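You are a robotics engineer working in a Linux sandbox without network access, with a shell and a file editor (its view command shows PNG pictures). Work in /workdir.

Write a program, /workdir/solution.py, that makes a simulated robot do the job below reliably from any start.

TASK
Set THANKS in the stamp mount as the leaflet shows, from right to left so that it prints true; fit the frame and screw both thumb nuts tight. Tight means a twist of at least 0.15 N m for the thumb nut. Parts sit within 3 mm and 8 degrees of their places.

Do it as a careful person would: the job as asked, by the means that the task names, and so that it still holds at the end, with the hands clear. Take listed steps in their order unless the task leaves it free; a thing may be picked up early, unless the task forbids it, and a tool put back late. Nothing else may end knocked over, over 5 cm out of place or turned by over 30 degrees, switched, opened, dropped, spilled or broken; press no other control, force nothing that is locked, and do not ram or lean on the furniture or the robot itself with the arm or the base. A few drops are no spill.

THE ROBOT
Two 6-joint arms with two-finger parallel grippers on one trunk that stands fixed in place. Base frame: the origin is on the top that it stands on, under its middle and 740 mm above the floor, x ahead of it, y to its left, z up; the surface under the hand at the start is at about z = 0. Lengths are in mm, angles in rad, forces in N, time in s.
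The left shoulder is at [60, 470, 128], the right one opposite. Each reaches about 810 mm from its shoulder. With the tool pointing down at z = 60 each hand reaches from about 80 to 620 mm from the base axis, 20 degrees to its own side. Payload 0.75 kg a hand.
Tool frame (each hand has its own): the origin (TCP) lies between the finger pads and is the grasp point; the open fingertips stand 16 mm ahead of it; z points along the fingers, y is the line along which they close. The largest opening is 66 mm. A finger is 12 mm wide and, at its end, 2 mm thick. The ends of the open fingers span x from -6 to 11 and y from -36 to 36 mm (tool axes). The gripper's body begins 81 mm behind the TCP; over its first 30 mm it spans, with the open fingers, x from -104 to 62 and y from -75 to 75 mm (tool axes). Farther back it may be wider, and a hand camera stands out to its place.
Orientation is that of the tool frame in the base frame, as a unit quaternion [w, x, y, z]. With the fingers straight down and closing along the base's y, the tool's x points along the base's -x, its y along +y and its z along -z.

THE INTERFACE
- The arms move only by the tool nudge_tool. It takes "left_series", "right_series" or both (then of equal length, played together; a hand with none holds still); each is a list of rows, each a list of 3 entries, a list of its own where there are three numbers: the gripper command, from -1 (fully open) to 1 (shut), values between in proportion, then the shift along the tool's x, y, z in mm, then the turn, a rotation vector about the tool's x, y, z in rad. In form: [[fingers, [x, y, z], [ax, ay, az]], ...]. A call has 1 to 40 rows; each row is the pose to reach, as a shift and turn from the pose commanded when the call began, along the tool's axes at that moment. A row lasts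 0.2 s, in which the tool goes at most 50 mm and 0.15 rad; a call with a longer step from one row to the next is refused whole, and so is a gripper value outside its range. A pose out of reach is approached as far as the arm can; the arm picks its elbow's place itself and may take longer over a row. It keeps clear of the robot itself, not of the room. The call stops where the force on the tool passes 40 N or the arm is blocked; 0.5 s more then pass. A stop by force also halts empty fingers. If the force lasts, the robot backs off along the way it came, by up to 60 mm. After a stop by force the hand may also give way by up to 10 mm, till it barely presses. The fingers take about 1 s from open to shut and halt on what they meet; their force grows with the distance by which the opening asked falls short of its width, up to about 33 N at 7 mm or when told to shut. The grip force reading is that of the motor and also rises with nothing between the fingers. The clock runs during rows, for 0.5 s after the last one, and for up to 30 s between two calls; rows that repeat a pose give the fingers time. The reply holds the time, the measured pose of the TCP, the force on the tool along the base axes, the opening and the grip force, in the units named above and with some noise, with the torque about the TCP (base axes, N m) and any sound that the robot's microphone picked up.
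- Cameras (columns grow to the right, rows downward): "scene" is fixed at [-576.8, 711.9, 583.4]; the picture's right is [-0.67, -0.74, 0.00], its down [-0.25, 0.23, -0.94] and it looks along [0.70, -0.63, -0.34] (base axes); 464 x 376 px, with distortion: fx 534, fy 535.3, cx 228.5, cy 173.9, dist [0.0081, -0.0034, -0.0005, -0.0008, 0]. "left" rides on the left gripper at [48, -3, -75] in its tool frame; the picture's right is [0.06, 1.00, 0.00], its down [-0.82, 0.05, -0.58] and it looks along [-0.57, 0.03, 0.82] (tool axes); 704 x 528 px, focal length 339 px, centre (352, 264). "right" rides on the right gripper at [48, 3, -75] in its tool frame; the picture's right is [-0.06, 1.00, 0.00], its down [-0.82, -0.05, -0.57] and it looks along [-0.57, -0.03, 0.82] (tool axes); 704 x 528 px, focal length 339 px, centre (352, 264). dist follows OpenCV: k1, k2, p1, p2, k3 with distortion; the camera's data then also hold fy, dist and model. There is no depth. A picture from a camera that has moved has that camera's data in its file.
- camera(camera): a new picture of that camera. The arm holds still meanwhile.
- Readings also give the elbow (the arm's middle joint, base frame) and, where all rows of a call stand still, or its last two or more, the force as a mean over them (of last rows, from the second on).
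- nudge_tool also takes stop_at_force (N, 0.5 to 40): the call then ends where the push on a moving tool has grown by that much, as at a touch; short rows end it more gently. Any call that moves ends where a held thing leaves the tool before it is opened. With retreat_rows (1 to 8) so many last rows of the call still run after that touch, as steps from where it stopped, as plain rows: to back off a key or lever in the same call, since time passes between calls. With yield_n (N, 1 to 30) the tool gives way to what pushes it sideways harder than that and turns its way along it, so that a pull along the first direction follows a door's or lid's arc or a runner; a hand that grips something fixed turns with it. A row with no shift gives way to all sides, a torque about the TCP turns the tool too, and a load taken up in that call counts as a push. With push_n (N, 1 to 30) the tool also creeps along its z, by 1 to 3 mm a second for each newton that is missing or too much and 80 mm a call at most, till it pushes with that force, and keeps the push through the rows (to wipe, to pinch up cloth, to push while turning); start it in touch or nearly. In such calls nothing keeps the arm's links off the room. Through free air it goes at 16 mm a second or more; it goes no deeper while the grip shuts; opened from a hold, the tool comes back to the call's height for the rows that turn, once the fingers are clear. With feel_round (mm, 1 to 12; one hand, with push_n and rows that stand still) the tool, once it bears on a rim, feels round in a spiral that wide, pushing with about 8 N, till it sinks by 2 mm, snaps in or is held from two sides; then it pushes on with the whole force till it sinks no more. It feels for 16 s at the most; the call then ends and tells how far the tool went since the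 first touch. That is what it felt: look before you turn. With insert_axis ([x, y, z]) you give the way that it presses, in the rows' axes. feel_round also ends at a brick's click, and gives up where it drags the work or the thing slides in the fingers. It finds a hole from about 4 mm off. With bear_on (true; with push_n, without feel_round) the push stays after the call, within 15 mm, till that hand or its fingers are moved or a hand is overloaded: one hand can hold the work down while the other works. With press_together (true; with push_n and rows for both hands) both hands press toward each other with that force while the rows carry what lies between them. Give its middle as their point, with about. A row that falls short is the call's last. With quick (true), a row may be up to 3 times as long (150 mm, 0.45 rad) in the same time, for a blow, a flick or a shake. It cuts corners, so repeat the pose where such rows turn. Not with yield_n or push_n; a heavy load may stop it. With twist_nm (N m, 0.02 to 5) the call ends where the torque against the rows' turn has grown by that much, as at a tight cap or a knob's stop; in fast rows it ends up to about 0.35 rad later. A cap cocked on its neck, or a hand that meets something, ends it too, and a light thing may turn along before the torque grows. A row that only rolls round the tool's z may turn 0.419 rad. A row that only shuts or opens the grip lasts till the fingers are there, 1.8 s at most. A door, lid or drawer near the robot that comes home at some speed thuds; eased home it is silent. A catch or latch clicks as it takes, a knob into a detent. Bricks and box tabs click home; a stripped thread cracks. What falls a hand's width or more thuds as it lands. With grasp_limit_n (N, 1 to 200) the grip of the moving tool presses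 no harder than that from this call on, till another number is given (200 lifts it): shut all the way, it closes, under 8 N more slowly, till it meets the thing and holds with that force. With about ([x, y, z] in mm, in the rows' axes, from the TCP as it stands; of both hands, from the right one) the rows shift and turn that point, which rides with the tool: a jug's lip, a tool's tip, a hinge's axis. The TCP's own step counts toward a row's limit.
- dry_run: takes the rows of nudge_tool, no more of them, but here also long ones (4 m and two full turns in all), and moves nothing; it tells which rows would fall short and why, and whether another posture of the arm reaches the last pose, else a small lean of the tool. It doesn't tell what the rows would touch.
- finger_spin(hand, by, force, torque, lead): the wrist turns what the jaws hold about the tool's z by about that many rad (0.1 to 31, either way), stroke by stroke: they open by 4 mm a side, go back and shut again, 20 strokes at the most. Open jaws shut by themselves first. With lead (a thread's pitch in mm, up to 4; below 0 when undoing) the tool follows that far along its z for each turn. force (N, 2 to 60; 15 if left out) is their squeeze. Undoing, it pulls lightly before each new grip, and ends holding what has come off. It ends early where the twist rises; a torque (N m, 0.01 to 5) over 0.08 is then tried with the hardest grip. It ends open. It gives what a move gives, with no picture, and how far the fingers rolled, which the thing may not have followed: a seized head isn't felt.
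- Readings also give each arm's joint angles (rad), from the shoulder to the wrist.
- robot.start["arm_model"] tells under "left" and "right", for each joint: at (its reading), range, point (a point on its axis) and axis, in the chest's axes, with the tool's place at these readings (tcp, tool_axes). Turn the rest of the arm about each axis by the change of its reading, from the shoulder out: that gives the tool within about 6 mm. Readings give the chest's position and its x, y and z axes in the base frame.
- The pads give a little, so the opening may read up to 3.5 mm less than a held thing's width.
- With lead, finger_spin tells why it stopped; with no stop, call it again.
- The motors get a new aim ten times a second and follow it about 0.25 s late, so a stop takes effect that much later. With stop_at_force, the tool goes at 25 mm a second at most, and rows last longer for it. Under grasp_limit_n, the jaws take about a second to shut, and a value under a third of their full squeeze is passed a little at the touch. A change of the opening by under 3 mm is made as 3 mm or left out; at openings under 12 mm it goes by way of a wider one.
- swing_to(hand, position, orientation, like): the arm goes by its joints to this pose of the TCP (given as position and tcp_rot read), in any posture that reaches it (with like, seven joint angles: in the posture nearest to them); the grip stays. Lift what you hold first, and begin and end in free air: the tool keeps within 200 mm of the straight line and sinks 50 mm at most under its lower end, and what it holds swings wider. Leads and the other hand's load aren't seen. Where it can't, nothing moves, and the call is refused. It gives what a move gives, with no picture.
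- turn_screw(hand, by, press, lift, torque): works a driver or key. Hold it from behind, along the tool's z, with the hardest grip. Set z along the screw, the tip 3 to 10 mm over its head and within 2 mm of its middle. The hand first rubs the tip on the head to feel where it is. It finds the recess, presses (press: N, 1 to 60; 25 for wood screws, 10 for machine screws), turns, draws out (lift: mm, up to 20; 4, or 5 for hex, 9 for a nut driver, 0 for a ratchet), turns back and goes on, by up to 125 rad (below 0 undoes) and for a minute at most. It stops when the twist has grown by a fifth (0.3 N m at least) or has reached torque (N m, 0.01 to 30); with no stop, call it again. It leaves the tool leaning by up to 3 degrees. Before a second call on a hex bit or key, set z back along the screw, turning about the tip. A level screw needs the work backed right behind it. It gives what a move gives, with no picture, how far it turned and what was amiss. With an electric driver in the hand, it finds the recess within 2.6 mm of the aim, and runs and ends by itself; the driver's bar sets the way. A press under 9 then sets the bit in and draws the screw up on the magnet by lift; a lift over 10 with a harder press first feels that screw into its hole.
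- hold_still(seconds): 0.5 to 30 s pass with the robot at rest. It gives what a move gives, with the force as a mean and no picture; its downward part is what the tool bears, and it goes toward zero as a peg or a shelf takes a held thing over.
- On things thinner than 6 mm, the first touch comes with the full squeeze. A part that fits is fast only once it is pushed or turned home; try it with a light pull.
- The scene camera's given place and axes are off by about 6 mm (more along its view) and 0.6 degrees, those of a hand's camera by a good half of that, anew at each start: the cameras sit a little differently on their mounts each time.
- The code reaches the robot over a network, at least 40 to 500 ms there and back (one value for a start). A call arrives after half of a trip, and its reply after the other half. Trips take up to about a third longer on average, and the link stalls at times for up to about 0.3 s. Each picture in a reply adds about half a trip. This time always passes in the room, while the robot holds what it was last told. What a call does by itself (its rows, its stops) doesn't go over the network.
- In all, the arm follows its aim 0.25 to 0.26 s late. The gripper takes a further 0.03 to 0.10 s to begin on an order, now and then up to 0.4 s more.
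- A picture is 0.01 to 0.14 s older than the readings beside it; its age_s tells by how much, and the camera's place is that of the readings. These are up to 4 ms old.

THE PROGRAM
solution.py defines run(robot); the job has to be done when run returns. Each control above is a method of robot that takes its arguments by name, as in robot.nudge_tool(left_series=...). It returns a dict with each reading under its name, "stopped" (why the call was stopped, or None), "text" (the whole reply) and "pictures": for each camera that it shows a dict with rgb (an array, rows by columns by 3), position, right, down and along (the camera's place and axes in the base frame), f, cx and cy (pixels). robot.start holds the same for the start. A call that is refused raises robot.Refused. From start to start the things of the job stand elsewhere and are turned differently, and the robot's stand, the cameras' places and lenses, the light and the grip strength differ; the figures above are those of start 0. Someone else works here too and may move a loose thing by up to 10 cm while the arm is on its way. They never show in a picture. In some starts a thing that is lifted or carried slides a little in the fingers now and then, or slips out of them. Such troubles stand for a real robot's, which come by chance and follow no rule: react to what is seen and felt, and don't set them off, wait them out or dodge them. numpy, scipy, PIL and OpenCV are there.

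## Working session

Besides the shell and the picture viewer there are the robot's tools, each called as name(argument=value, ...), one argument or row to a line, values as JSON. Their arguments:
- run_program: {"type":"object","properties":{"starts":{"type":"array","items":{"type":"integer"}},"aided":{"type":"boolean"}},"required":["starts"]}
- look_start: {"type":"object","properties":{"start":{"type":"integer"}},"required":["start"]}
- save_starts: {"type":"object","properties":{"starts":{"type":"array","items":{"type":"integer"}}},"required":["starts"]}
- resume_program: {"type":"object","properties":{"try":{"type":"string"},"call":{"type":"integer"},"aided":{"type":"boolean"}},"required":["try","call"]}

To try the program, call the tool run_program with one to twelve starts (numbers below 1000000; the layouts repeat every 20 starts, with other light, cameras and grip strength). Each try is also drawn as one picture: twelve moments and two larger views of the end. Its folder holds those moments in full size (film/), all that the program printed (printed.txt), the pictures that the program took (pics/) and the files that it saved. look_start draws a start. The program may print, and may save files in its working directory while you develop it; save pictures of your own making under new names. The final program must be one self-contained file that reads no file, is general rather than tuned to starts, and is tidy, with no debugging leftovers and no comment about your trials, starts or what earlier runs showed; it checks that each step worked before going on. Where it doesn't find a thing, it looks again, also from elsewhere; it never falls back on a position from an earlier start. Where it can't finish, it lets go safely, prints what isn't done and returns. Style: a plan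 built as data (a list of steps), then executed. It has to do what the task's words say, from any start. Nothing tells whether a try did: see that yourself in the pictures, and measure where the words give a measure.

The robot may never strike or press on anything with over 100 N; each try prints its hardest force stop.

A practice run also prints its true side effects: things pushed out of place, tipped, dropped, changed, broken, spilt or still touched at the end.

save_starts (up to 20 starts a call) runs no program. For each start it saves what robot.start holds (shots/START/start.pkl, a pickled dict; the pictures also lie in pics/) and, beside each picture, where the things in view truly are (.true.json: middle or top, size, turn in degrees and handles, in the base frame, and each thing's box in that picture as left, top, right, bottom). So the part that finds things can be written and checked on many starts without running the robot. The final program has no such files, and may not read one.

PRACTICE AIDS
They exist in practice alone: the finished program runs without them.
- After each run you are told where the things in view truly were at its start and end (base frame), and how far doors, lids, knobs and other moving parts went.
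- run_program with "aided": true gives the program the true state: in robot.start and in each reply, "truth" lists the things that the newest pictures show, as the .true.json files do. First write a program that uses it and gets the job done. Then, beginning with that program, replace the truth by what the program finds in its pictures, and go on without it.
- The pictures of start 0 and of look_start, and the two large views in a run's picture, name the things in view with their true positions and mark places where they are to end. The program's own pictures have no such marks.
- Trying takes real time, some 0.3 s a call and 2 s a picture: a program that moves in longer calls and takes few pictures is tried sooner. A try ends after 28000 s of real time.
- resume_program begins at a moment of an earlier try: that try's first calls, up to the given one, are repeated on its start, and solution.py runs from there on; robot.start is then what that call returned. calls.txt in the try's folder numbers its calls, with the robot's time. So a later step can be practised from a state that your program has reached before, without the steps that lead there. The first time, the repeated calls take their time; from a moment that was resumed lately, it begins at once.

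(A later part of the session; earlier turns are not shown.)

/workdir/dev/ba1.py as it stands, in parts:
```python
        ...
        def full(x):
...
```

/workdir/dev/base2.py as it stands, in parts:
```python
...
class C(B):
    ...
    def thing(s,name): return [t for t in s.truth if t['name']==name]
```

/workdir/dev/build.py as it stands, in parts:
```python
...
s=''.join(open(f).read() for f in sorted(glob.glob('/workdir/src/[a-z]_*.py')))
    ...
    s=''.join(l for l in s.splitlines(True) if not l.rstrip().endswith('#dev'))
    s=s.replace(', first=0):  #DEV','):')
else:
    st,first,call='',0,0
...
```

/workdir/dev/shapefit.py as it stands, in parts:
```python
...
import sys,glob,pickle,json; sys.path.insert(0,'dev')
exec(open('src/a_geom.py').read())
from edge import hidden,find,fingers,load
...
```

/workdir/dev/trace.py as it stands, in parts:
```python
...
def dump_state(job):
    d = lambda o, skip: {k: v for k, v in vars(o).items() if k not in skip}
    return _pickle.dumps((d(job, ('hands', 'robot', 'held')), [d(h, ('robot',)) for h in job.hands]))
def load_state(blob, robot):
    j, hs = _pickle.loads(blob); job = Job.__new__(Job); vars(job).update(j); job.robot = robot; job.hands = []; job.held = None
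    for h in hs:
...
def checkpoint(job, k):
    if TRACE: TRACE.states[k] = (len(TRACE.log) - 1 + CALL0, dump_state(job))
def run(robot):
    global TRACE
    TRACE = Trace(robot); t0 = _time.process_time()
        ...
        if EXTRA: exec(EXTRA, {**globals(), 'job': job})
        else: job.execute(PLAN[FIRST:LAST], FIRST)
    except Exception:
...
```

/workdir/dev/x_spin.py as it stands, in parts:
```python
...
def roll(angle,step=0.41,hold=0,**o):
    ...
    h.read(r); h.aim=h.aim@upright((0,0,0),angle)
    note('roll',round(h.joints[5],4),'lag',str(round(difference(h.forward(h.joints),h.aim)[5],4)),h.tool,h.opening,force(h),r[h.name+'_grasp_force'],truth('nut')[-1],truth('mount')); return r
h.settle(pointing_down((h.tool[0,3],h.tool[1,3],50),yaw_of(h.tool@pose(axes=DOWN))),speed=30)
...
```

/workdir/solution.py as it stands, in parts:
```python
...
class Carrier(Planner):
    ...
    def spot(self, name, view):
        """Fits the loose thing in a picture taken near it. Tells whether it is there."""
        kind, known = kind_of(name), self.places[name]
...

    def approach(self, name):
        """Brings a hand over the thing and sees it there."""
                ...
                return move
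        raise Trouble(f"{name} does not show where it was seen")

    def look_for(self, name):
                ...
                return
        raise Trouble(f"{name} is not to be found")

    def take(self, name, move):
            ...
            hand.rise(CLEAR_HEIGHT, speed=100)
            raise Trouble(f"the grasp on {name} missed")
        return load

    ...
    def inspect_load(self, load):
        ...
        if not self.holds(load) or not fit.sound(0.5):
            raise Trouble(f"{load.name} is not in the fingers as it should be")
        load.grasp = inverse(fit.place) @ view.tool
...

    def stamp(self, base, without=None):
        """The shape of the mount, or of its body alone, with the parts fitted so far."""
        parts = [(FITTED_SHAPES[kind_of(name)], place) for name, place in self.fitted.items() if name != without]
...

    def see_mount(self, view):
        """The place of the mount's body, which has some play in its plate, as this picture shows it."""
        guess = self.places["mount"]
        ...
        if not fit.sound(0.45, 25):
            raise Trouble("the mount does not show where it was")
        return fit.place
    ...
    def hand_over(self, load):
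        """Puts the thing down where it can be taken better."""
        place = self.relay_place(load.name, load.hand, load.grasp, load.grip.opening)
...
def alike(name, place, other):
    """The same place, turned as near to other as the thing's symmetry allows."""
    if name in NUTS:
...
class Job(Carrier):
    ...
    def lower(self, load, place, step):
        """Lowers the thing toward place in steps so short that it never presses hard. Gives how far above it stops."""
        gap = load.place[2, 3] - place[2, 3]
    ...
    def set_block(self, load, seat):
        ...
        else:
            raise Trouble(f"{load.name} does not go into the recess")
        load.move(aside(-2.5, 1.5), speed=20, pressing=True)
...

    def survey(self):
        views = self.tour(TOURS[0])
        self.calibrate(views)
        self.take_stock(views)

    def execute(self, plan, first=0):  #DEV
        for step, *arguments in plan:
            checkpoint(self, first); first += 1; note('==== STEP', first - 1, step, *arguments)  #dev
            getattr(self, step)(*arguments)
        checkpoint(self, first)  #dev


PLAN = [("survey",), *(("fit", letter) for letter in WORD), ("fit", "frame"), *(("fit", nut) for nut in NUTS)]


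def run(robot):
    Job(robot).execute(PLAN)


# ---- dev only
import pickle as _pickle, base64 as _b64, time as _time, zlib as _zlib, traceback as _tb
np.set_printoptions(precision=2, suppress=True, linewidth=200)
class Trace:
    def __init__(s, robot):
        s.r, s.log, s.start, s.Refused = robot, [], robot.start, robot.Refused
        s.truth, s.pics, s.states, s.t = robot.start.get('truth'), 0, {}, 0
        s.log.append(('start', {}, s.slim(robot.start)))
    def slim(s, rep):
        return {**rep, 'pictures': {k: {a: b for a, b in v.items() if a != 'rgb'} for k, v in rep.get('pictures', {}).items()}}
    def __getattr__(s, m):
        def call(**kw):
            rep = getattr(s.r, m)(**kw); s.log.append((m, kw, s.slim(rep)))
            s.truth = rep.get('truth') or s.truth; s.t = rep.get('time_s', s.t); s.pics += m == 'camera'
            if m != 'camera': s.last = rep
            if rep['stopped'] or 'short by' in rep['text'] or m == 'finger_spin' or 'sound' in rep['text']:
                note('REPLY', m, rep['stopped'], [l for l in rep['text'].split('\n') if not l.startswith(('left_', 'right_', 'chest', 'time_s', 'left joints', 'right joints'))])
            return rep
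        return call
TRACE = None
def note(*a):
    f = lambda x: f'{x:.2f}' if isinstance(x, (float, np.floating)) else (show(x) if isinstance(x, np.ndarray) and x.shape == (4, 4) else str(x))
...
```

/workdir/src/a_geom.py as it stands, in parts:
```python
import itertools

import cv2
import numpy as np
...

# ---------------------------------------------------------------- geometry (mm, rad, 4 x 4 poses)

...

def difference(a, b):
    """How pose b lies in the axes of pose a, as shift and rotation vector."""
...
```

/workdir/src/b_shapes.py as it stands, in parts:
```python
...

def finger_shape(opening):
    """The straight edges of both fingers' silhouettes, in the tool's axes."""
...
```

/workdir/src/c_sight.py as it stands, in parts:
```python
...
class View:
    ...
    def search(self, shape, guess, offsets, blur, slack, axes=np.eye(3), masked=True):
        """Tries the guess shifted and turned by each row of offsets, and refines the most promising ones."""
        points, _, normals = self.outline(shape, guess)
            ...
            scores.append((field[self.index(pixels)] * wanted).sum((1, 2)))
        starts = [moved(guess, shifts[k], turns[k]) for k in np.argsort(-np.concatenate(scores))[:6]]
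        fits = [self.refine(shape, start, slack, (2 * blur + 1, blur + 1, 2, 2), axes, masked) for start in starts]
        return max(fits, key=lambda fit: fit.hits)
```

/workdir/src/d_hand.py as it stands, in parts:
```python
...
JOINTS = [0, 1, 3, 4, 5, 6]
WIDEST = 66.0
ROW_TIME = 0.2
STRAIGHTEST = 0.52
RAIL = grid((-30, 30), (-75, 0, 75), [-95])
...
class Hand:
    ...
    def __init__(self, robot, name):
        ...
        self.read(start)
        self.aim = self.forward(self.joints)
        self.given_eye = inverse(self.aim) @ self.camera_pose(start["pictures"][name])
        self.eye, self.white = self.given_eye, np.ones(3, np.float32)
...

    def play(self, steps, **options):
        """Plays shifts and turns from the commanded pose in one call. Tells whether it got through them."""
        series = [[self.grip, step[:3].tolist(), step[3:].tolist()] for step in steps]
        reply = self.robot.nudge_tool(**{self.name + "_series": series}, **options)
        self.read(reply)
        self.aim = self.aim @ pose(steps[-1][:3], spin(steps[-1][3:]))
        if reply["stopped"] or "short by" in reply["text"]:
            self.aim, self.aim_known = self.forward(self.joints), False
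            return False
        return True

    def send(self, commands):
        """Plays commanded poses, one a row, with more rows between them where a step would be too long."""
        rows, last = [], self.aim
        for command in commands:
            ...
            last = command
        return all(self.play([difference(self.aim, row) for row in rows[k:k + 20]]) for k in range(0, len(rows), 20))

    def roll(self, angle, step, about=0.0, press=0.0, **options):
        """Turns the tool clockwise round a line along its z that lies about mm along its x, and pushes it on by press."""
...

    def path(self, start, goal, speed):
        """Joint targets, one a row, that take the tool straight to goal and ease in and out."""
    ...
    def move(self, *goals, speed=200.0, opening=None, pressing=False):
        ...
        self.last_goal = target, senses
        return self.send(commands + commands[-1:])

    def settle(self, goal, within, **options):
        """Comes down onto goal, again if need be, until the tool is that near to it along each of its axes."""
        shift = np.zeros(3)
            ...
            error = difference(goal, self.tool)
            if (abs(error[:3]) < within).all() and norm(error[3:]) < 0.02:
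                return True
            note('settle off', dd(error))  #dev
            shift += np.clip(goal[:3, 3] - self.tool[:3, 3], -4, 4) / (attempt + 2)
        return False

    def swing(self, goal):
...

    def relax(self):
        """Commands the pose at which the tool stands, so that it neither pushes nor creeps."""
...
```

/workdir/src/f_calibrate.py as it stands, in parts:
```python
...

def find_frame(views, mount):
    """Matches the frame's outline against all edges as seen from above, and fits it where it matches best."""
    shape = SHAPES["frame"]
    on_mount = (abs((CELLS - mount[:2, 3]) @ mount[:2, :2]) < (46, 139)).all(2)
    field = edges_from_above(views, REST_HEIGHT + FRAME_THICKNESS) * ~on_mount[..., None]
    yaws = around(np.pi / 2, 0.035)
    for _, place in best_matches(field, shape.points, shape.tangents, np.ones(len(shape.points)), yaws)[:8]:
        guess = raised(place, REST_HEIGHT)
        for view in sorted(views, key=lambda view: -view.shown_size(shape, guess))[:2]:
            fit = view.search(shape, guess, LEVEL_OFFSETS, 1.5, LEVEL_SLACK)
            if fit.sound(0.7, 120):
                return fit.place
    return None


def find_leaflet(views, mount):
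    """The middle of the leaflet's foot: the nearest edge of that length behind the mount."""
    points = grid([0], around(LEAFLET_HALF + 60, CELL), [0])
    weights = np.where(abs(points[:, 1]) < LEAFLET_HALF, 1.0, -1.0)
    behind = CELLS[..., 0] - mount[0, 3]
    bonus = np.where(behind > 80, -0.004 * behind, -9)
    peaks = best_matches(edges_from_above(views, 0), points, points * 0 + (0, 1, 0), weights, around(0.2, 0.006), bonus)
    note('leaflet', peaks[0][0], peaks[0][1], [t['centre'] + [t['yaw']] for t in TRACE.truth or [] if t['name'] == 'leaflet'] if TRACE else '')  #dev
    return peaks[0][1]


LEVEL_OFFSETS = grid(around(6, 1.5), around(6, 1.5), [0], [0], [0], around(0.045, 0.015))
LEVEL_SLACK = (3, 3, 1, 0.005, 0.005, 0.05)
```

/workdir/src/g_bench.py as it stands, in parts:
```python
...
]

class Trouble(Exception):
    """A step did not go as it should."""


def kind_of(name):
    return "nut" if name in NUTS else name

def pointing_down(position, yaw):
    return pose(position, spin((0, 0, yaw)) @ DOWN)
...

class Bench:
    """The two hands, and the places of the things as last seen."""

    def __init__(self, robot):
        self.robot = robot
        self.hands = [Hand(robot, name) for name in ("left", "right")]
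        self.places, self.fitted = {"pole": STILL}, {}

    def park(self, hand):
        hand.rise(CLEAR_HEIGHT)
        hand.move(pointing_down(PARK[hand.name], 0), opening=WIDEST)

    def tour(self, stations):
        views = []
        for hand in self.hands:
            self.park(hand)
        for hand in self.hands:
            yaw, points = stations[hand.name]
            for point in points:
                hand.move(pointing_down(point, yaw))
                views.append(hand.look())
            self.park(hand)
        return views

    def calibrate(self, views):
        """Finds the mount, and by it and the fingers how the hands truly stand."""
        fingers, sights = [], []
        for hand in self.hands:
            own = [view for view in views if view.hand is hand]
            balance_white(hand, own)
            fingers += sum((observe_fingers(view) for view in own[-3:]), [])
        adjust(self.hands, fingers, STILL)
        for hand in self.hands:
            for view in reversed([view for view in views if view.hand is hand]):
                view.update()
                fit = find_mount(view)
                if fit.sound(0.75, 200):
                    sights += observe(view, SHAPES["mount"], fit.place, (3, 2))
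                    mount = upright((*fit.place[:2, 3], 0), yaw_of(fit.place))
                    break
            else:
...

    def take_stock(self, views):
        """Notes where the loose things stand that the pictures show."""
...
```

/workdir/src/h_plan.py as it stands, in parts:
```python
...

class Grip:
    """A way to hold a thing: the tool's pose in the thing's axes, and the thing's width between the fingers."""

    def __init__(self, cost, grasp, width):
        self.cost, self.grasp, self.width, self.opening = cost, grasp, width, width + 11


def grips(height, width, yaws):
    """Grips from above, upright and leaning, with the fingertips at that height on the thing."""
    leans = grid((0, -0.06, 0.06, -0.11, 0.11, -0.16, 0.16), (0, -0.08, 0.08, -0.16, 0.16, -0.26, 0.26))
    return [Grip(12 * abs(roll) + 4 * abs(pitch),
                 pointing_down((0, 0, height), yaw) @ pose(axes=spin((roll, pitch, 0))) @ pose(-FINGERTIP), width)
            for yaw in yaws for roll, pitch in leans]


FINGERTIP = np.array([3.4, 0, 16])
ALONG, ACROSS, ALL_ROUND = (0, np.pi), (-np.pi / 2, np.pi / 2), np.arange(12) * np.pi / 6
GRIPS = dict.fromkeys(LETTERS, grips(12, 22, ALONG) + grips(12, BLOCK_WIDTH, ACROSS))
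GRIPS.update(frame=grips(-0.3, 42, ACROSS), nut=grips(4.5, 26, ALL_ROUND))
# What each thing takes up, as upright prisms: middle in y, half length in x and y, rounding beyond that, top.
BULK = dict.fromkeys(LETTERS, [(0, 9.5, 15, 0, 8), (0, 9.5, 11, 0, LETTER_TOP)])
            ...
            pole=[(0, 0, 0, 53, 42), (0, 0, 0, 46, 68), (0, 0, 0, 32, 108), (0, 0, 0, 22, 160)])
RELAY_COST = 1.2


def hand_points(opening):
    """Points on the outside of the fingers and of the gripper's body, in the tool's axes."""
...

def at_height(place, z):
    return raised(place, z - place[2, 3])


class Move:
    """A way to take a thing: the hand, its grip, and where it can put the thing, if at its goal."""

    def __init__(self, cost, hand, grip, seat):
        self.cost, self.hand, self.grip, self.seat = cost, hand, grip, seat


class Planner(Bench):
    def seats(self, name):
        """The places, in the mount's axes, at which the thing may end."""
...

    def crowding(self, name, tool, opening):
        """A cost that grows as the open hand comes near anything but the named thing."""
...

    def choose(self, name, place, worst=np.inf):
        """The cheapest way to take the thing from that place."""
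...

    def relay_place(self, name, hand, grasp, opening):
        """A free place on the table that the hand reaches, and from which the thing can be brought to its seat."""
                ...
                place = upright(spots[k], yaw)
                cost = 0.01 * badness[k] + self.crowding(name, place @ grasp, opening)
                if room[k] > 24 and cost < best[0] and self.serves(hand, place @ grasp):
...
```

```bash
cd /workdir; cp -r src /tmp/src_018; cat > /tmp/e.py <<'EOF'
exec(open('/workdir/dev/ed.py').read())
# ---- geometry / shapes / sight
sub('a_geom.py','import itertools\n','import itertools\nfrom collections import Counter\n')
sub('a_geom.py','''# ---------------------------------------------------------------- geometry''','''class Trouble(Exception):
    """A step did not go as it should."""


# ---------------------------------------------------------------- geometry''')
sub('a_geom.py','''def difference(a, b):''','''def at_height(place, z):
    return raised(place, z - place[2, 3])


def apart(a, b):
    return norm(a[:2, 3] - b[:2, 3])


def pointing_down(position, yaw):
    return pose(position, spin((0, 0, yaw)) @ DOWN)


def difference(a, b):''')
sub('b_shapes.py','''def finger_shape(''','''def leaflet_shape():
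    left, right, up = np.array([(0, LEAFLET_HALF, 0), (0, -LEAFLET_HALF, 0), (120 * LEAFLET_LEAN, 0, 120)])
    return Shape([line(left, right, 8), line(left, left + up, 3), line(right, right + up, 3)])


def finger_shape(''')
sub('c_sight.py','''        starts = [moved(guess, shifts[k], turns[k]) for k in np.argsort(-np.concatenate(scores))[:6]]
''','''        starts = [guess] + [moved(guess, shifts[k], turns[k]) for k in np.argsort(-np.concatenate(scores))[:6]]
''')
sub('c_sight.py','''        return max(fits, key=lambda fit: fit.hits)''','''        return max(fits, key=lambda fit: fit.hits * (1 - 0.005 * norm((fit.place - guess)[:3, 3])))''')
sub('c_sight.py','''        """Tries the guess shifted and turned by each row of offsets, and refines the most promising ones."""''','''        """Tries the guess shifted and turned by each row of offsets, refines the most promising, and gives the best."""''')
# ---- hand
between('d_hand.py','    def play(','    def send(','''    def play(self, steps, **options):
        """Plays shifts and turns from the commanded pose in one call. Tells whether no rising twist ended it."""
        series = [[self.grip, step[:3].tolist(), step[3:].tolist()] for step in steps]
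        reply = self.robot.nudge_tool(**{self.name + "_series": series}, **options)
        self.read(reply)
        self.aim = self.aim @ pose(steps[-1][:3], spin(steps[-1][3:]))
        stop = reply["stopped"] or ("it fell short" if "short by" in reply["text"] else "")
        if stop:
            self.aim, self.aim_known = self.command_for(self.joints, 0), False
            if "torque grew" not in stop:
                raise Trouble(f"the {self.name} hand did not get through its move: {stop}")
        return not stop

''')
sub('d_hand.py','''        return all(self.play([difference(self.aim, row) for row in rows[k:k + 20]]) for k in range(0, len(rows), 20))
''','''        for k in range(0, len(rows), 20):
            self.play([difference(self.aim, row) for row in rows[k:k + 20]])
''')
between('d_hand.py','    def roll(','    def path(','''    def roll(self, angle, **options):
        """Turns the tool clockwise round the line through the middle of its fingertips."""
        turns = np.linspace(0, angle, int(abs(angle) / 0.142) + 2)[1:]
        return self.play([np.array([FINGERTIP[0] * (1 - np.cos(turn)), -FINGERTIP[0] * np.sin(turn), 0, 0, 0, turn])
                          for turn in turns], **options)

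''')
sub('d_hand.py','        return self.send(commands + commands[-1:])','        self.send(commands + commands[-1:])')
between('d_hand.py','    def relax(',None,'''    def relax(self, press=0.0):
        """Commands the pose at which the tool stands, so that it neither pushes nor creeps, or one press mm lower."""
        self.send([raised(self.command_for(self.joints, 0), -press)])
''')
sub('d_hand.py','WIDEST = 66.0\n','WIDEST = 66.0\nFINGERTIP = np.array([3.4, 0, 16])\n')
sub('d_hand.py','''        self.aim = self.forward(self.joints)
        self.given_eye = inverse(self.aim) @''','''        self.aim = self.command_for(self.joints, 0)
        self.given_eye = inverse(self.forward(self.joints)) @''')
sub('d_hand.py','''            if (abs(error[:3]) < within).all() and norm(error[3:]) < 0.02:
                return True
''','''            if (abs(error[:3]) < within).all() and norm(error[3:]) < 0.02:
                break
''')
sub('d_hand.py','''(attempt + 2)
        return False
''','''(attempt + 2)
        return error
''')
sub('d_hand.py','''until the tool is that near to it along each of its axes."""''','''till it is that near along the tool's axes. Gives how far off it is."""''')
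# ---- finding
sub('e_find.py','< 480:','< 520:')
between('f_calibrate.py','def find_frame(','LEVEL_OFFSETS = ','''def find_frame(views, mount):
    """Matches the frame's outline against all edges as seen from above, on its rest or on the table."""
    shape = SHAPES["frame"]
    on_mount = (abs((CELLS - mount[:2, 3]) @ mount[:2, :2]) < (46, 139)).all(2)
    for height in (REST_HEIGHT, 0):
        field = edges_from_above(views, height + FRAME_THICKNESS) * ~on_mount[..., None]
        peaks = best_matches(field, shape.points, shape.tangents, np.ones(len(shape.points)), around(np.pi / 2, 0.035))
        for guess in (raised(place, height) for _, place in peaks[:8]):
            for view in sorted(views, key=lambda view: -view.shown_size(shape, guess))[:2]:
                fit = view.search(shape, guess, LEVEL_OFFSETS, 1.5, LEVEL_SLACK)
                if fit.sound(0.7, 120):
                    return fit.place
    return None


def find_leaflet(views, mount):
    """The middle of the leaflet's foot, which is the nearest edge of that length behind the mount."""
    points = grid([0], around(LEAFLET_HALF + 60, CELL), [0])
    weights = np.where(abs(points[:, 1]) < LEAFLET_HALF, 1.0, -1.0)
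    behind = CELLS[..., 0] - mount[0, 3]
    bonus = np.where(behind > 80, -0.004 * behind, -9)
    _, guess = best_matches(edges_from_above(views, 0), points, points * 0 + (0, 1, 0), weights, around(0.2, 0.006), bonus)[0]
    offsets = grid(around(6, 2), around(30, 2), [0], [0], [0], [0])
    fit = max((view.search(leaflet_shape(), guess, offsets, 1.5, (4, 10, 1, 0.002, 0.02, 0.01)) for view in views),
              key=lambda fit: fit.hits)
    note('leaflet', guess, fit.place, fit.hits, fit.share, [t['centre'] + [t['yaw']] for t in TRACE.truth or [] if t['name'] == 'leaflet'] if TRACE else '')  #dev
    return upright(fit.place[:3, 3], yaw_of(fit.place)) if fit.sound(0.6, 50) else guess


''')
# ---- bench
between('g_bench.py','class Trouble(','def kind_of','')
between('g_bench.py','def pointing_down(','class Bench','')
between('g_bench.py','class Bench','    def calibrate(','''class Bench:
    """The two hands, the places of the things as last seen, and how the fitted ones lie in the mount's axes."""

    def __init__(self, robot):
        self.robot = robot
        self.hands = [Hand(robot, name) for name in ("left", "right")]
        self.places, self.fitted = {"pole": STILL}, {}
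        self.load, self.done = None, set()

    def set_back(self, hand, tool):
        """The pose drawn toward the shoulder until the gripper can turn in front of the leaflet."""
        if "leaflet" not in self.places:
            return tool
        leaflet, toward = self.places["leaflet"], unit((hand.pivots[0] - tool[:3, 3]) * (1, 1, 0))
        excess = (inverse(leaflet) @ tool)[0, 3] + 45
        return moved(tool, toward * max(excess, 0) / max(-toward @ leaflet[:3, 0], 0.3))

    def cross(self, hand, goal, **options):
        """Goes to above goal over the top of everything, and round the leaflet."""
        hand.rise(CLEAR_HEIGHT, speed=120)
        start, end = hand.tool, at_height(goal, max(CLEAR_HEIGHT, goal[2, 3]))
        ways = [self.set_back(hand, tool) for tool in (start, end) if apart(self.set_back(hand, tool), tool) > 1]
        hand.move(*ways, end, **options)

    def park(self, hand):
        self.cross(hand, pointing_down(PARK[hand.name], 0), opening=WIDEST)

    def travel(self, hand, goal, **options):
        """Goes to above goal, once the other hand is out of the way."""
        for other in self.hands:
            if other is not hand and norm(other.tool[:3, 3] - PARK[other.name]) > 30:
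                self.park(other)
        self.cross(hand, goal, **options)

    def tour(self, stations):
        views = []
        for hand in self.hands:
            yaw, points = stations[hand.name]
            for point in points:
                self.travel(hand, pointing_down(point, yaw), opening=WIDEST)
                views.append(hand.look())
        return views

''')
between('g_bench.py','    def take_stock(',None,'''    def survey(self):
        views = []
        for stations in TOURS:
            views += self.tour(stations)
            try:
                self.calibrate(views)
            except Trouble as trouble:
                print(f"Looking again: {trouble}")
                continue
            self.places["leaflet"] = find_leaflet(views, self.places["mount"])
            self.take_stock(views)
            self.note_frame(views)
            return
        raise Trouble("the mount is not to be found")

    def take_stock(self, views):
        """Notes where the blocks and nuts stand that the pictures show, and gives their names."""
        groups = []
        seen = [sighting for view in views for sighting in sightings(view) if self.is_loose(sighting)]
        for sighting in sorted(seen, key=lambda s: norm(s.point - s.view.camera[:3, 3])):
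            same = [g for g in groups if g[0].scores.keys() == sighting.scores.keys() and norm(g[0].point - sighting.point) < 14]
            if same:
                same[0].append(sighting)
            else:
                groups.append([sighting])
        names = [name for name in (*LETTERS, *NUTS) if name not in self.fitted]
        merits = np.zeros((len(groups), len(names)))
        for (k, group), (n, name) in itertools.product(enumerate(groups), enumerate(names)):
            score = np.mean([sighting.scores.get(kind_of(name), 0) for sighting in group[:3]])
            away = {other: apart(pose(group[0].point), self.places[other]) for other in names if other in self.places}
            if score > SURE[name in NUTS] or score > 0.5 and name not in away and min(away.values(), default=99) > 15:
                merits[k, n] = score - 0.0003 * away.get(name, 300)
        found = {names[n]: groups[k][0].places[kind_of(names[n])]
                 for k, n in zip(*linear_sum_assignment(merits, maximize=True)) if merits[k, n] > 0}
        for name in found: (name in self.places and apart(self.places[name], found[name]) < 8) or note('found', name, found[name], merits[:, names.index(name)].max(), truth(name))  #dev
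        self.places.update(found)
        return set(found)

    def note_frame(self, views):
        frame = find_frame(views, self.places["mount"])
        note('frame', frame, truth('frame'))  #dev
        if frame is not None:
            self.places["frame"] = frame
            if frame[2, 3] > REST_HEIGHT / 2:
                self.places["rest"] = upright((*frame[:2, 3], 0), yaw_of(frame))

    def on_mount(self, point):
        return (abs(carry(inverse(self.places["mount"]), point)[:2]) < (36, 129)).all()

    def is_loose(self, sighting):
        """Whether it is near enough the work to belong to it, and neither on the mount nor printed on the leaflet."""
        point = sighting.point
        ray = np.linspace(point, sighting.view.camera[:3, 3], 60)
        printed = gaps(ray, "leaflet", self.places["leaflet"]).min() < 0
        return not printed and not self.on_mount(point) and (TABLE[0] < point[:2]).all() and (point[:2] < TABLE[1]).all()
''')
# ---- planner
between('h_plan.py','class Grip:','# What each thing','''class Grip:
    """A way to hold a thing: the tool's pose in its axes, its width in the fingers, and whether it can be fitted so."""

    def __init__(self, cost, grasp, width, final):
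        self.cost, self.grasp, self.width, self.final, self.opening = cost, grasp, width, final, width + 11


def grips(height, width, yaws, final_lean, cost=0.0):
    """Grips from above, upright and leaning, with the fingertips at that height on the thing."""
    leans = grid((0, -0.06, 0.06, -0.11, 0.11, -0.16, 0.16), (0, -0.08, 0.08, -0.16, 0.16, -0.26, 0.26, 0.38, 0.5, 0.6, 0.68))
    return [Grip(cost + 12 * abs(roll) + 4 * abs(pitch),
                 pointing_down((0, 0, height + 3 * abs(pitch)), yaw) @ pose(axes=spin((roll, pitch, 0))) @ pose(-FINGERTIP),
                 width, max(abs(roll), abs(pitch)) <= final_lean) for yaw in yaws for roll, pitch in leans]


ALONG, ACROSS, ALL_ROUND = (0, np.pi), (-np.pi / 2, np.pi / 2), np.arange(12) * np.pi / 6
GRIPS = dict.fromkeys(LETTERS, grips(11.5, 22, ALONG, 0.3) + grips(11.5, BLOCK_WIDTH, ACROSS, -1))
GRIPS["frame"] = grips(-7, 42, ACROSS, 0.1) + grips(-3, 42, ACROSS, 0.1, 0.8) + grips(1, 42, ACROSS, 0.1, 1.6)
GRIPS["nut"] = grips(2.8, 26, ALL_ROUND, 0)
''')
between('h_plan.py','def hand_points(','class Move','''def finger_points(opening):
    """Points on the outside of the fingers, in the tool's axes."""
    side, across, up = grid((-1, 1), (0, 0.5, 1), (0, 4, 8, 12, 17, 24, 32, 42, 54)).T
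    return np.c_[-1.5 - 0.37 * up + across * (9.8 + 0.57 * up), side * (opening / 2 + 2.5 + 0.55 * up), 16 - up]


def body_points():
    """Points round the gripper's body and the wrist, in the tool's axes."""
    half = np.array([(62, 40), (30, 75), (-35, 75), (-70, 55), (-104, 35)])
    rim = np.vstack([half, half[::-1] * (1, -1)])
    levels = [(rim, -81), (rim, -111), (rim * 0.8, -160)]
    return np.vstack([np.c_[corners, np.full(len(rim), z)] for corners, z in levels] +
                     [edge[0] for corners, z in levels for edge in loop(corners, z, 25)])


BODY_POINTS = body_points()


def gaps(points, name, place):
    """How far each point is from the thing."""
    local = carry(inverse(place), points)
    if name == "leaflet":
        x, y, z = local.T
        return np.max([(LEAFLET_LEAN * z - x) / 1.12, abs(y) - LEAFLET_HALF, x - LEAFLET_DEPTH], axis=0) - 6
    y, half_x, half_y, rounding, top = np.array(BULK[kind_of(name)], float).T
    beyond = np.stack([abs(local[:, :1]) - half_x, abs(local[:, 1:2] - y) - half_y])
    beside = norm(np.maximum(beyond, 0), axis=0) + np.minimum(beyond.max(0), 0) - rounding
    return np.maximum(beside, local[:, 2:] - top).min(1)


''')
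between('h_plan.py','    def crowding(','    def choose(','''    def crowding(self, name, hand, tool, grip):
        """A cost that grows as the hand comes near anything but the named thing."""
        fingers = carry(tool, np.vstack([finger_points(grip.opening), finger_points(grip.width)]))
        body = carry(tool, BODY_POINTS)
        points = np.vstack([fingers, body])
        room = min(gaps(points, other, place).min() for other, place in self.places.items() if other != name)
        way_in = np.linspace(0, 1, 6)[:, None, None] * (self.set_back(hand, tool) - tool)[:3, 3] + body + 40 * UP
        room = min(room, body[:, 2].min() - 8, gaps(way_in.reshape(-1, 3), "leaflet", self.places["leaflet"]).min())
        return 0.02 * max(0, 15 - room) + 0.3 * max(0, 4 - room) + 1.5 * max(0, -room, 0.5 - fingers[:, 2].min())

    @staticmethod
    def serves(hand, tool):
        return hand.reaches(tool) and hand.reaches(at_height(tool, CLEAR_HEIGHT))

    def seat_for(self, name, hand, grip):
        """A seat to which the hand can bring the thing in that grip."""
        tools = [(seat, self.places["mount"] @ seat @ grip.grasp) for seat in self.seats(name) if grip.final]
        tools = [(seat, tool) for seat, tool in tools
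                 if abs(tool[:3, 0] @ self.places["mount"][:3, 1]) > 0.9 and hand.may_reach(at_height(tool, CLEAR_HEIGHT))]
        tools.sort(key=lambda pair: abs(hand.joints_for(pair[1])[5]))
        return next((seat for seat, tool in tools if self.serves(hand, tool)), None)

''')
between('h_plan.py','    def choose(','    def relay_place(','''    def choose(self, name, place, worst=12.0):
        """The cheapest way to take the thing from that place."""
        best = Move(worst, None, None, None)
        for grip in sorted(GRIPS[kind_of(name)], key=lambda grip: grip.cost):
            if grip.cost >= best.cost:
                break
            tool = place @ grip.grasp
            for hand in filter(lambda hand: hand.may_reach(tool), reversed(self.hands)):
                cost = grip.cost + self.crowding(name, hand, tool, grip)
                if cost < best.cost and self.serves(hand, tool):
                    seat = self.seat_for(name, hand, grip)
                    if seat is None:
                        cost += RELAY_COST
                    elif name in LETTERS and (seat @ grip.grasp)[1, 0] < 0:
                        cost += POOR_SIGHT_COST
                    if cost < best.cost:
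                        best = Move(cost, hand, grip, seat)
        return best

''')
sub('h_plan.py','RELAY_COST = 1.2','RELAY_COST, POOR_SIGHT_COST = 1.2, 0.3')
sub('h_plan.py','def relay_place(self, name, hand, grasp, opening):','def relay_place(self, name, hand, grip, grasp):')
sub('h_plan.py','self.crowding(name, place @ grasp, opening)','self.crowding(name, hand, place @ grasp, grip)')
EOF
python3 /tmp/e.py
cat > src/i_carry.py <<'EOF'


# ---------------------------------------------------------------- taking, carrying and putting down

class Load:
    """The thing in a hand, the way in which it was to be taken, and the tool's pose in its axes as last seen."""

    def __init__(self, name, move, grasp):
        self.name, self.hand, self.grip, self.seat, self.grasp = name, move.hand, move.grip, move.seat, grasp

    @property
    def place(self):
        return self.hand.tool @ inverse(self.grasp)

    def move(self, *places, **options):
        self.hand.move(*(place @ self.grasp for place in places), **options)


def holds(hand, grip):
    return -4.5 < hand.opening - grip.width < 1.5


def alike(name, place, other):
    """The same place, turned as near to other as the thing's symmetry allows."""
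    if name in NUTS:
        return upright(place[:3, 3], yaw_of(other))
    if name in ("H", "N", "frame") and place[:3, 0] @ other[:3, 0] < 0:
        return place @ upright((0, 0, 0), np.pi)
    return place


# How far each kind of thing is sought from where it should lie in the fingers, and how freely it is then fitted.
IN_FINGERS = dict.fromkeys(LETTERS, (grid(around(6, 1), around(3, 1), np.arange(-4, 11, 2), [0], around(0.1, 0.1), [0]),
                                     (3, 1.5, 1.5, 0.04, 0.08, 0.04)))
IN_FINGERS.update(frame=(IN_FINGERS["T"][0], (3, 1.5, 1.5, 0.004, 0.04, 0.02)),
                  nut=(grid(around(4, 1), around(2, 1), np.arange(-2, 7), [0], [0], [0]), (3, 1.5, 1, 0.004, 0.008, 0.002)))
ON_TABLE = dict.fromkeys(LETTERS, (3, 3, 1, 0.008, 0.008, 0.1))
ON_TABLE.update(nut=(3, 3, 0.2, 0.002, 0.002, 0.001))


class Carrier(Planner):
    def spot(self, name, view):
        """Fits the loose thing in a picture taken near it. Tells whether it is there."""
        kind, known = kind_of(name), self.places[name]
        in_view = self.take_stock([view])
        if name == "frame" or name not in in_view and self.on_mount(known[:3, 3]):
            view.covers = [(self.stamp("mount"), self.places["mount"])]
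            offsets = grid(around(6, 1.5), around(6, 1.5), around(3, 3), [0], [0], around(0.045, 0.015))
            fit = view.search(SHAPES[kind], known, offsets, 2.0, (3, 3, 1.5, 0.01, 0.01, 0.05))
        elif name in in_view:
            fit = view.refine(SHAPES[kind], self.places[name], ON_TABLE[kind])
        else:
            return False
        note('spot', name, fit.place, fit.hits, fit.share, truth(name))  #dev
        self.places[name] = alike(name, fit.place, known)
        return fit.sound(0.7, 100) if name == "frame" else fit.sound(0.5)

    def approach(self, name):
        """Brings a hand over the thing and sees it there. Gives the way to take it."""
        for _ in range(6):
            if name not in self.places:
                self.look_for(name)
            known = self.places[name]
            move = self.choose(name, known)
            if move.hand is None:
                del self.places[name]
                raise Trouble(f"no hand can get at {name}")
            note('approach', name, move.hand.name, move.cost, known @ move.grip.grasp, 'direct' if move.seat is not None else 'relay')  #dev
            self.travel(move.hand, known @ move.grip.grasp, opening=WIDEST)
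            move.hand.move(raised(known @ move.grip.grasp, 42), speed=120)
            if not self.spot(name, move.hand.look()):
                del self.places[name]
                continue
            place = self.places[name]
            cost = self.crowding(name, move.hand, place @ move.grip.grasp, move.grip)
            if apart(known, place) < 9 and norm(turn_between(known, place)) < 0.2 and cost < move.cost + 1:
                return move
        raise Trouble(f"{name} does not show where it was seen")

    def look_for(self, name):
        for stations in TOURS:
            views = self.tour(stations)
            self.take_stock(views)
            if name == "frame":
                self.note_frame(views)
            if name in self.places:
                return
        raise Trouble(f"{name} is not to be found")

    def take(self, name):
        move = self.approach(name)
        hand, grip = move.hand, move.grip
        goal = self.places[name] @ grip.grasp
        hand.move(raised(goal, 24), speed=80, opening=grip.opening)
        error = hand.settle(goal, (1.5, 2.2, 1.5), speed=50)
        load = Load(name, move, inverse(self.places[name]) @ hand.tool)
        if (abs(error[:3]) < 3.2).all():
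            hand.set_jaws(0)
        note('take', name, dd(error), hand.opening, TRACE.last[hand.name + '_grasp_force'])  #dev
        if not holds(hand, grip):
            raise Trouble(f"the grasp on {name} missed")
        self.load = load
        return load

    def inspect_load(self, load):
        """Sees how the thing lies in the fingers. Gives the picture."""
        view, shape = load.hand.look(), SHAPES[kind_of(load.name)]
        view.covers = [(self.stamp("mount"), self.places["mount"])]
        guess, (offsets, slack) = load.place, IN_FINGERS[kind_of(load.name)]
        fit = view.search(shape, guess, offsets, 2.0, slack, view.tool[:3, :3])
        note('held', load.name, dd(difference(guess, fit.place)), fit.hits, fit.share, fit.place, truth(load.name), load.hand.opening)  #dev
        if not holds(load.hand, load.grip) or not fit.sound(0.5):
            raise Trouble(f"{load.name} is not in the fingers as it should be")
        load.grasp = inverse(fit.place) @ view.tool
        view.covers = [(shape, fit.place)]
        return view

    def stamp(self, base, without=None):
        """The shape of the mount, or of its body alone, with the parts fitted so far."""
        parts = [(FITTED_SHAPES[kind_of(name)], place) for name, place in self.fitted.items() if name != without]
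        return joined([(SHAPES[base], STILL), *parts])

    @staticmethod
    def lower(load, place, step):
        """Lowers the thing toward place in steps so short that it never presses hard. Gives how far above it stops."""
        gap = aim = load.place[2, 3] - place[2, 3]
        for _ in range(20):
            deepest = max(gap - step - 1.5, -2.0)
            aim = max(min(aim, gap) - step, deepest)
            load.move(raised(place, aim), speed=25, pressing=True)
            before, gap = gap, load.place[2, 3] - place[2, 3]
            note('  lower', dd(difference(place, load.place)), force(load.hand)[0], truth(load.name))  #dev
            if gap < 0.7 or before - gap < 0.6 and aim == deepest:
                break
        return gap

    def let_go(self, load):
        self.load = None
        load.hand.set_jaws(load.grip.opening - 2)
        load.hand.rise(CLEAR_HEIGHT, speed=80)

    def put_down(self, load):
        """Puts the thing down where it can be taken better."""
        if load.name == "frame":
            place = alike("frame", raised(self.places["rest"], REST_HEIGHT), load.place)
        else:
            place = self.relay_place(load.name, load.hand, load.grip, load.grasp)
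        note('relay', place)  #dev
        self.travel(load.hand, place @ load.grasp)
        load.move(raised(place, 32), speed=100)
        self.inspect_load(load)
        load.move(raised(place, 5), speed=60)
        self.lower(load, raised(place, -1), 3.2)
        self.places[load.name] = at_height(load.place, place[2, 3])
        self.let_go(load)
EOF
cat > src/j_fit.py <<'EOF'


# ---------------------------------------------------------------- seeing how the parts sit

# For each kind of part: where it is sought round its seat, how freely it is then fitted, and how far off it may sit.
IN_MOUNT = dict.fromkeys(LETTERS, (grid(around(1, 1), np.arange(-3, 7, 0.75), (0, 4, 8), [0], [0], [0]),
                                   (1, 1.5, 0.6, 0.01, 0.01, 0.03), (2, 1.8, 1.5, 0.05, 0.05, 0.07)))
IN_MOUNT["S"] = (*IN_MOUNT["T"][:2], (2, 2.8, 1.5, 0.05, 0.05, 0.07))
IN_MOUNT["frame"] = (grid([0], [0], np.arange(0, 20, 1.5), around(0.12, 0.015), [0], [0]),
                     (1, 1, 1.5, 0.02, 0.005, 0.01), (2, 2.5, 1.5, 0.015, 0.05, 0.05))
IN_MOUNT["nut"] = (grid([0], [0], np.arange(0, 8, 0.5), [0], [0], [0]),
                   (0.4, 0.4, 1.5, 0.003, 0.003, 0.001), (2, 2, 1.2, 0.05, 0.05, np.pi))


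class Inspector(Carrier):
    def see_mount(self, view, without=None):
        """The place of the mount's body, which has some play in its plate, as this picture shows it."""
        guess = self.places["mount"]
        offsets = grid(around(4, 0.8), around(4, 0.8), around(1.5, 1.5), [0], [0], [0])
        fit = view.search(self.stamp("mount", without), guess, offsets, 1.5, (2, 2, 1.5, 0.0005, 0.0005, 0.01))
        offsets = grid(around(3, 0.5), around(1, 0.5), [0], [0], [0], around(0.02, 0.005))
        fit = view.search(self.stamp("body", without), fit.place, offsets, 1.0, (1, 1, 0.7, 0.003, 0.003, 0.015))
        note('mount', dd(difference(guess, fit.place)), fit.hits, fit.share)  #dev
        if not fit.sound(0.45, 25):
            raise Trouble("the mount does not show where it was")
        return fit.place

    def home(self, name):
        """The seat nearest to where the fitted part lies."""
        return min(self.seats(name), key=lambda seat: norm((seat - self.fitted[name])[:2] * (9, 9, 9, 1)))

    def is_home(self, name):
        home, place = self.home(name), self.fitted[name]
        return (abs(np.r_[(place - home)[:3, 3], turn_between(home, place)]) < IN_MOUNT[kind_of(name)][2]).all()

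    def see_fitted(self, hand, doubtful=None):
        """Looks into the mount and notes how the parts lie. Gives its place, and the parts seen at their seats."""
        view, seated = hand.look(), set()
        if doubtful:
            view.covers = [(FITTED_SHAPES[kind_of(doubtful)], self.places["mount"] @ self.fitted[doubtful])]
        mount = self.see_mount(view, doubtful)
        for name in self.fitted:
            guess, (offsets, slack, _) = mount @ self.home(name), IN_MOUNT[kind_of(name)]
            if name == "frame" or apart(view.camera, guess) < 0.85 * (view.camera[2, 3] - guess[2, 3]):
                view.covers = [(self.stamp("mount", without=name), mount)]
                fit = view.search(FITTED_SHAPES[kind_of(name)], guess, offsets, 1.0, slack, mount[:3, :3])
                if fit.sound(0.6, 28):
                    self.fitted[name] = inverse(mount) @ fit.place
                    self.places[name] = self.places["mount"] @ self.fitted[name]
                    seated |= {name} if self.is_home(name) else set()
                if fit.hits: note('   fitted', name, inverse(mount) @ fit.place, fit.hits, fit.share, name in seated, truth(name))  #dev
        return mount, seated

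    def look_along(self, y):
        """Brings a hand over that point of the mount's axis, with its camera looking toward the middle."""
        goal = self.places["mount"] @ pointing_down((0, y, CLEAR_HEIGHT + 5), -np.sign(y) * np.pi / 2)
        for hand in reversed(self.hands):
            if hand.reaches(goal):
                self.travel(hand, goal, opening=WIDEST)
                return hand
        raise Trouble("no hand reaches the mount")

    def check(self, *names):
        """Makes sure that the parts sit at their seats; those that don't are to be done again, if nothing covers them."""
        doubts = set(names)
        for y in (STUD_Y, -STUD_Y, 30, -30) if doubts & set(NUTS) else (45, -45, 10, -10):
            doubts -= self.see_fitted(self.look_along(y))[1]
            if not doubts:
                return
        for name in doubts:
            if name in NUTS:
                self.done.discard(("tighten", name))
            elif not set(self.fitted) & (set(NUTS) if name == "frame" else {"frame"}):
                self.take_back(name)
        raise Trouble(f"not seen at its seat: {', '.join(sorted(doubts))}")

    def take_back(self, name):
        del self.fitted[name]
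        self.done.discard(("fit", name))


# ---------------------------------------------------------------- fitting the parts

# Where a part is aimed on its first and later tries to go in, in mm from its seat.
AIMS = [(0, 0), (0, 0), (0, 0.8), (0, -0.8), (0.8, 0), (-0.8, 0), (0, 0), (0, 1.6), (0, -1.6), (0, 0)]
# Twists as the wrist reads them, which is with about 0.05 N m of its own friction.
FIRM_TWIST, LEAST_TWIST = 0.28, 0.22
STROKE = 2.6
NUT_GRIP = grips(4.5, 26, [0], 0)[0]
TRIES = 5


class Job(Inspector):
    def fit(self, name):
        if name in self.fitted:
            return None if name in NUTS else self.check(name)
        load = self.take(name)
        for _ in range(2):
            if load.seat is None:
                self.put_down(load)
                load = self.take(name)
        if load.seat is None:
            raise Trouble(f"no hand can bring {name} to its seat")
        return {"frame": self.set_frame, "nut": self.set_nut}.get(kind_of(name), self.set_block)(load)

    def hover(self, load, aim):
        """Brings the thing to aim, in the mount's axes, and sees both anew. Gives the mount's place."""
        self.travel(load.hand, self.places["mount"] @ aim @ load.grasp)
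        load.move(self.places["mount"] @ aim, speed=90)
        return self.see_mount(self.inspect_load(load))

    def peck(self, load, mount, goal, clear, step):
        """Lowers the thing to goal from that far above it; where it catches, lifts it and aims anew."""
        for aim in (moved(goal, (x, y, 0)) for x, y in AIMS):
            load.move(mount @ raised(aim, clear), speed=40)
            mount = self.see_mount(self.inspect_load(load))
            if self.lower(load, mount @ aim, step) < 2.2:
                return mount
        raise Trouble(f"{load.name} does not go in")

    def leave(self, load):
        self.fitted[load.name] = load.seat
        self.places[load.name] = self.places["mount"] @ load.seat
        self.let_go(load)
        if load.name not in self.see_fitted(load.hand, load.name)[1]:
            self.check(load.name)

    def set_block(self, load):
        """Sets the block in where there is room, and slides it to the right against the one before."""
        def aside(y, z):
            return moved(load.seat, (0, y, z))

        hemmed_in = load.name == WORD[-1] or WORD[WORD.index(load.name) + 1] in self.fitted
        gap, rim = 0.5 if hemmed_in else 3.5, MOUNT_TOP - RECESS_FLOOR
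        mount = self.hover(load, aside(3.5, 38))
        if WORD[(WORD.index(load.name) + 1) % len(WORD)] not in self.fitted or load.name == WORD[-1]:
            load.move(mount @ aside(3.5, 31), mount @ aside(3.5, rim + 8), speed=50)
        else:
            load.move(mount @ aside(gap, 31), speed=50)
        mount = self.peck(load, mount, aside(gap, 2.5), rim + 1, 3.2)
        for lead in (2.5, 4.5, 6.5):
            load.move(mount @ aside(-lead, 1.5), speed=20, pressing=True)
            note('slid', dd(difference(mount @ load.seat, load.place)), force(load.hand), truth(load.name))  #dev
            if (inverse(mount) @ load.place - load.seat)[1, 3] < 0.5:
                break
        load.move(mount @ aside(-0.7, -1.2), speed=20, pressing=True)
        self.leave(load)

    def set_frame(self, load):
        """Threads the frame onto the studs as far as the fingertips under it allow, and lets it slide home."""
        mount = self.hover(load, raised(load.seat, 34))
        height = max(0, MOUNT_TOP + 1.5 - carry(load.seat @ load.grasp, FINGERTIP)[2])
        self.peck(load, mount, raised(load.seat, height), 23 - height, 2.6)
        note('frame let go', dd(difference(mount @ load.seat, load.place)), truth('frame'))  #dev
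        self.leave(load)

    def set_nut(self, load):
        """Puts the nut onto its stud and gives it a first turn."""
        start = raised(load.seat, STUD_TOP - NUT_SEAT - 5)
        self.peck(load, self.hover(load, raised(start, 31)), start, 10, 2.6)
        self.fitted[load.name], self.places[load.name], self.load = start, self.places["mount"] @ start, None
        self.stroke(load.name, load.hand)

    def grip_nut(self, name, hand, mount):
        """Comes down on the nut on its stud with the wrist turned back, and shuts the fingers."""
        yaw = yaw_of(hand.tool @ inverse(NUT_GRIP.grasp)) + hand.joints[5] + STROKE
        goal = upright(carry(mount, self.fitted[name][:3, 3]), yaw) @ NUT_GRIP.grasp
        hand.rise(goal[2, 3] + 16, speed=80)
        hand.move(raised(goal, 16), opening=NUT_GRIP.opening)
        error = hand.settle(goal, (2.2, 2.5, 2.0), speed=40)
        note('grip', dd(error), truth(name), truth('mount'))  #dev
        if (abs(error[:3]) > 3.5).any():
            raise Trouble(f"the fingers do not get round {name}")
        hand.set_jaws(0)
        if not holds(hand, NUT_GRIP):
            if hand.opening < 15:
                self.take_back(name)
                del self.places[name]
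            raise Trouble(f"the grasp on {name} missed")

    def stroke(self, name, hand):
        """Turns the gripped nut as far as the wrist goes, or till it is firm, and lets go. Gives the highest twist."""
        start, twists = hand.joints[5], [0.0]
        hand.relax(press=4)
        free = hand.roll(STROKE - start, twist_nm=0.1)
        sunk = min((hand.joints[5] - start) / (2 * np.pi), self.fitted[name][2, 3] - NUT_SEAT)
        self.fitted[name] = raised(self.fitted[name], -sunk)
        note('stroke', hand.joints[5] - start, hand.tool, hand.opening, force(hand), self.fitted[name][2, 3], truth(name), truth('mount'))  #dev
        while not free and len(twists) < 14 and hand.joints[5] < 2.98 and max(twists) < min(FIRM_TWIST, twists[-1] + 0.08):
            hand.roll(0.035)
            twists.append(hand.twist)
            note('tighten', hand.twist, hand.opening, truth(name), truth('mount'))  #dev
        hand.set_jaws(NUT_GRIP.opening + 3)
        return max(twists)

    def tighten(self, name):
        """Turns the nut down till two grips running find it firm, and sees that it bears on the frame."""
        end = self.fitted[name][1, 3]
        hand = self.look_along(end)
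        mount, _ = self.see_fitted(hand, name)
        twists = [0.0, 0.0]
        while min(twists[-2:]) < LEAST_TWIST:
            if len(twists) > 16:
                raise Trouble(f"{name} does not come tight")
            self.grip_nut(name, hand, mount)
            twists.append(self.stroke(name, hand))
        if name not in self.see_fitted(self.look_along(end), name)[1]:
            self.check(name)
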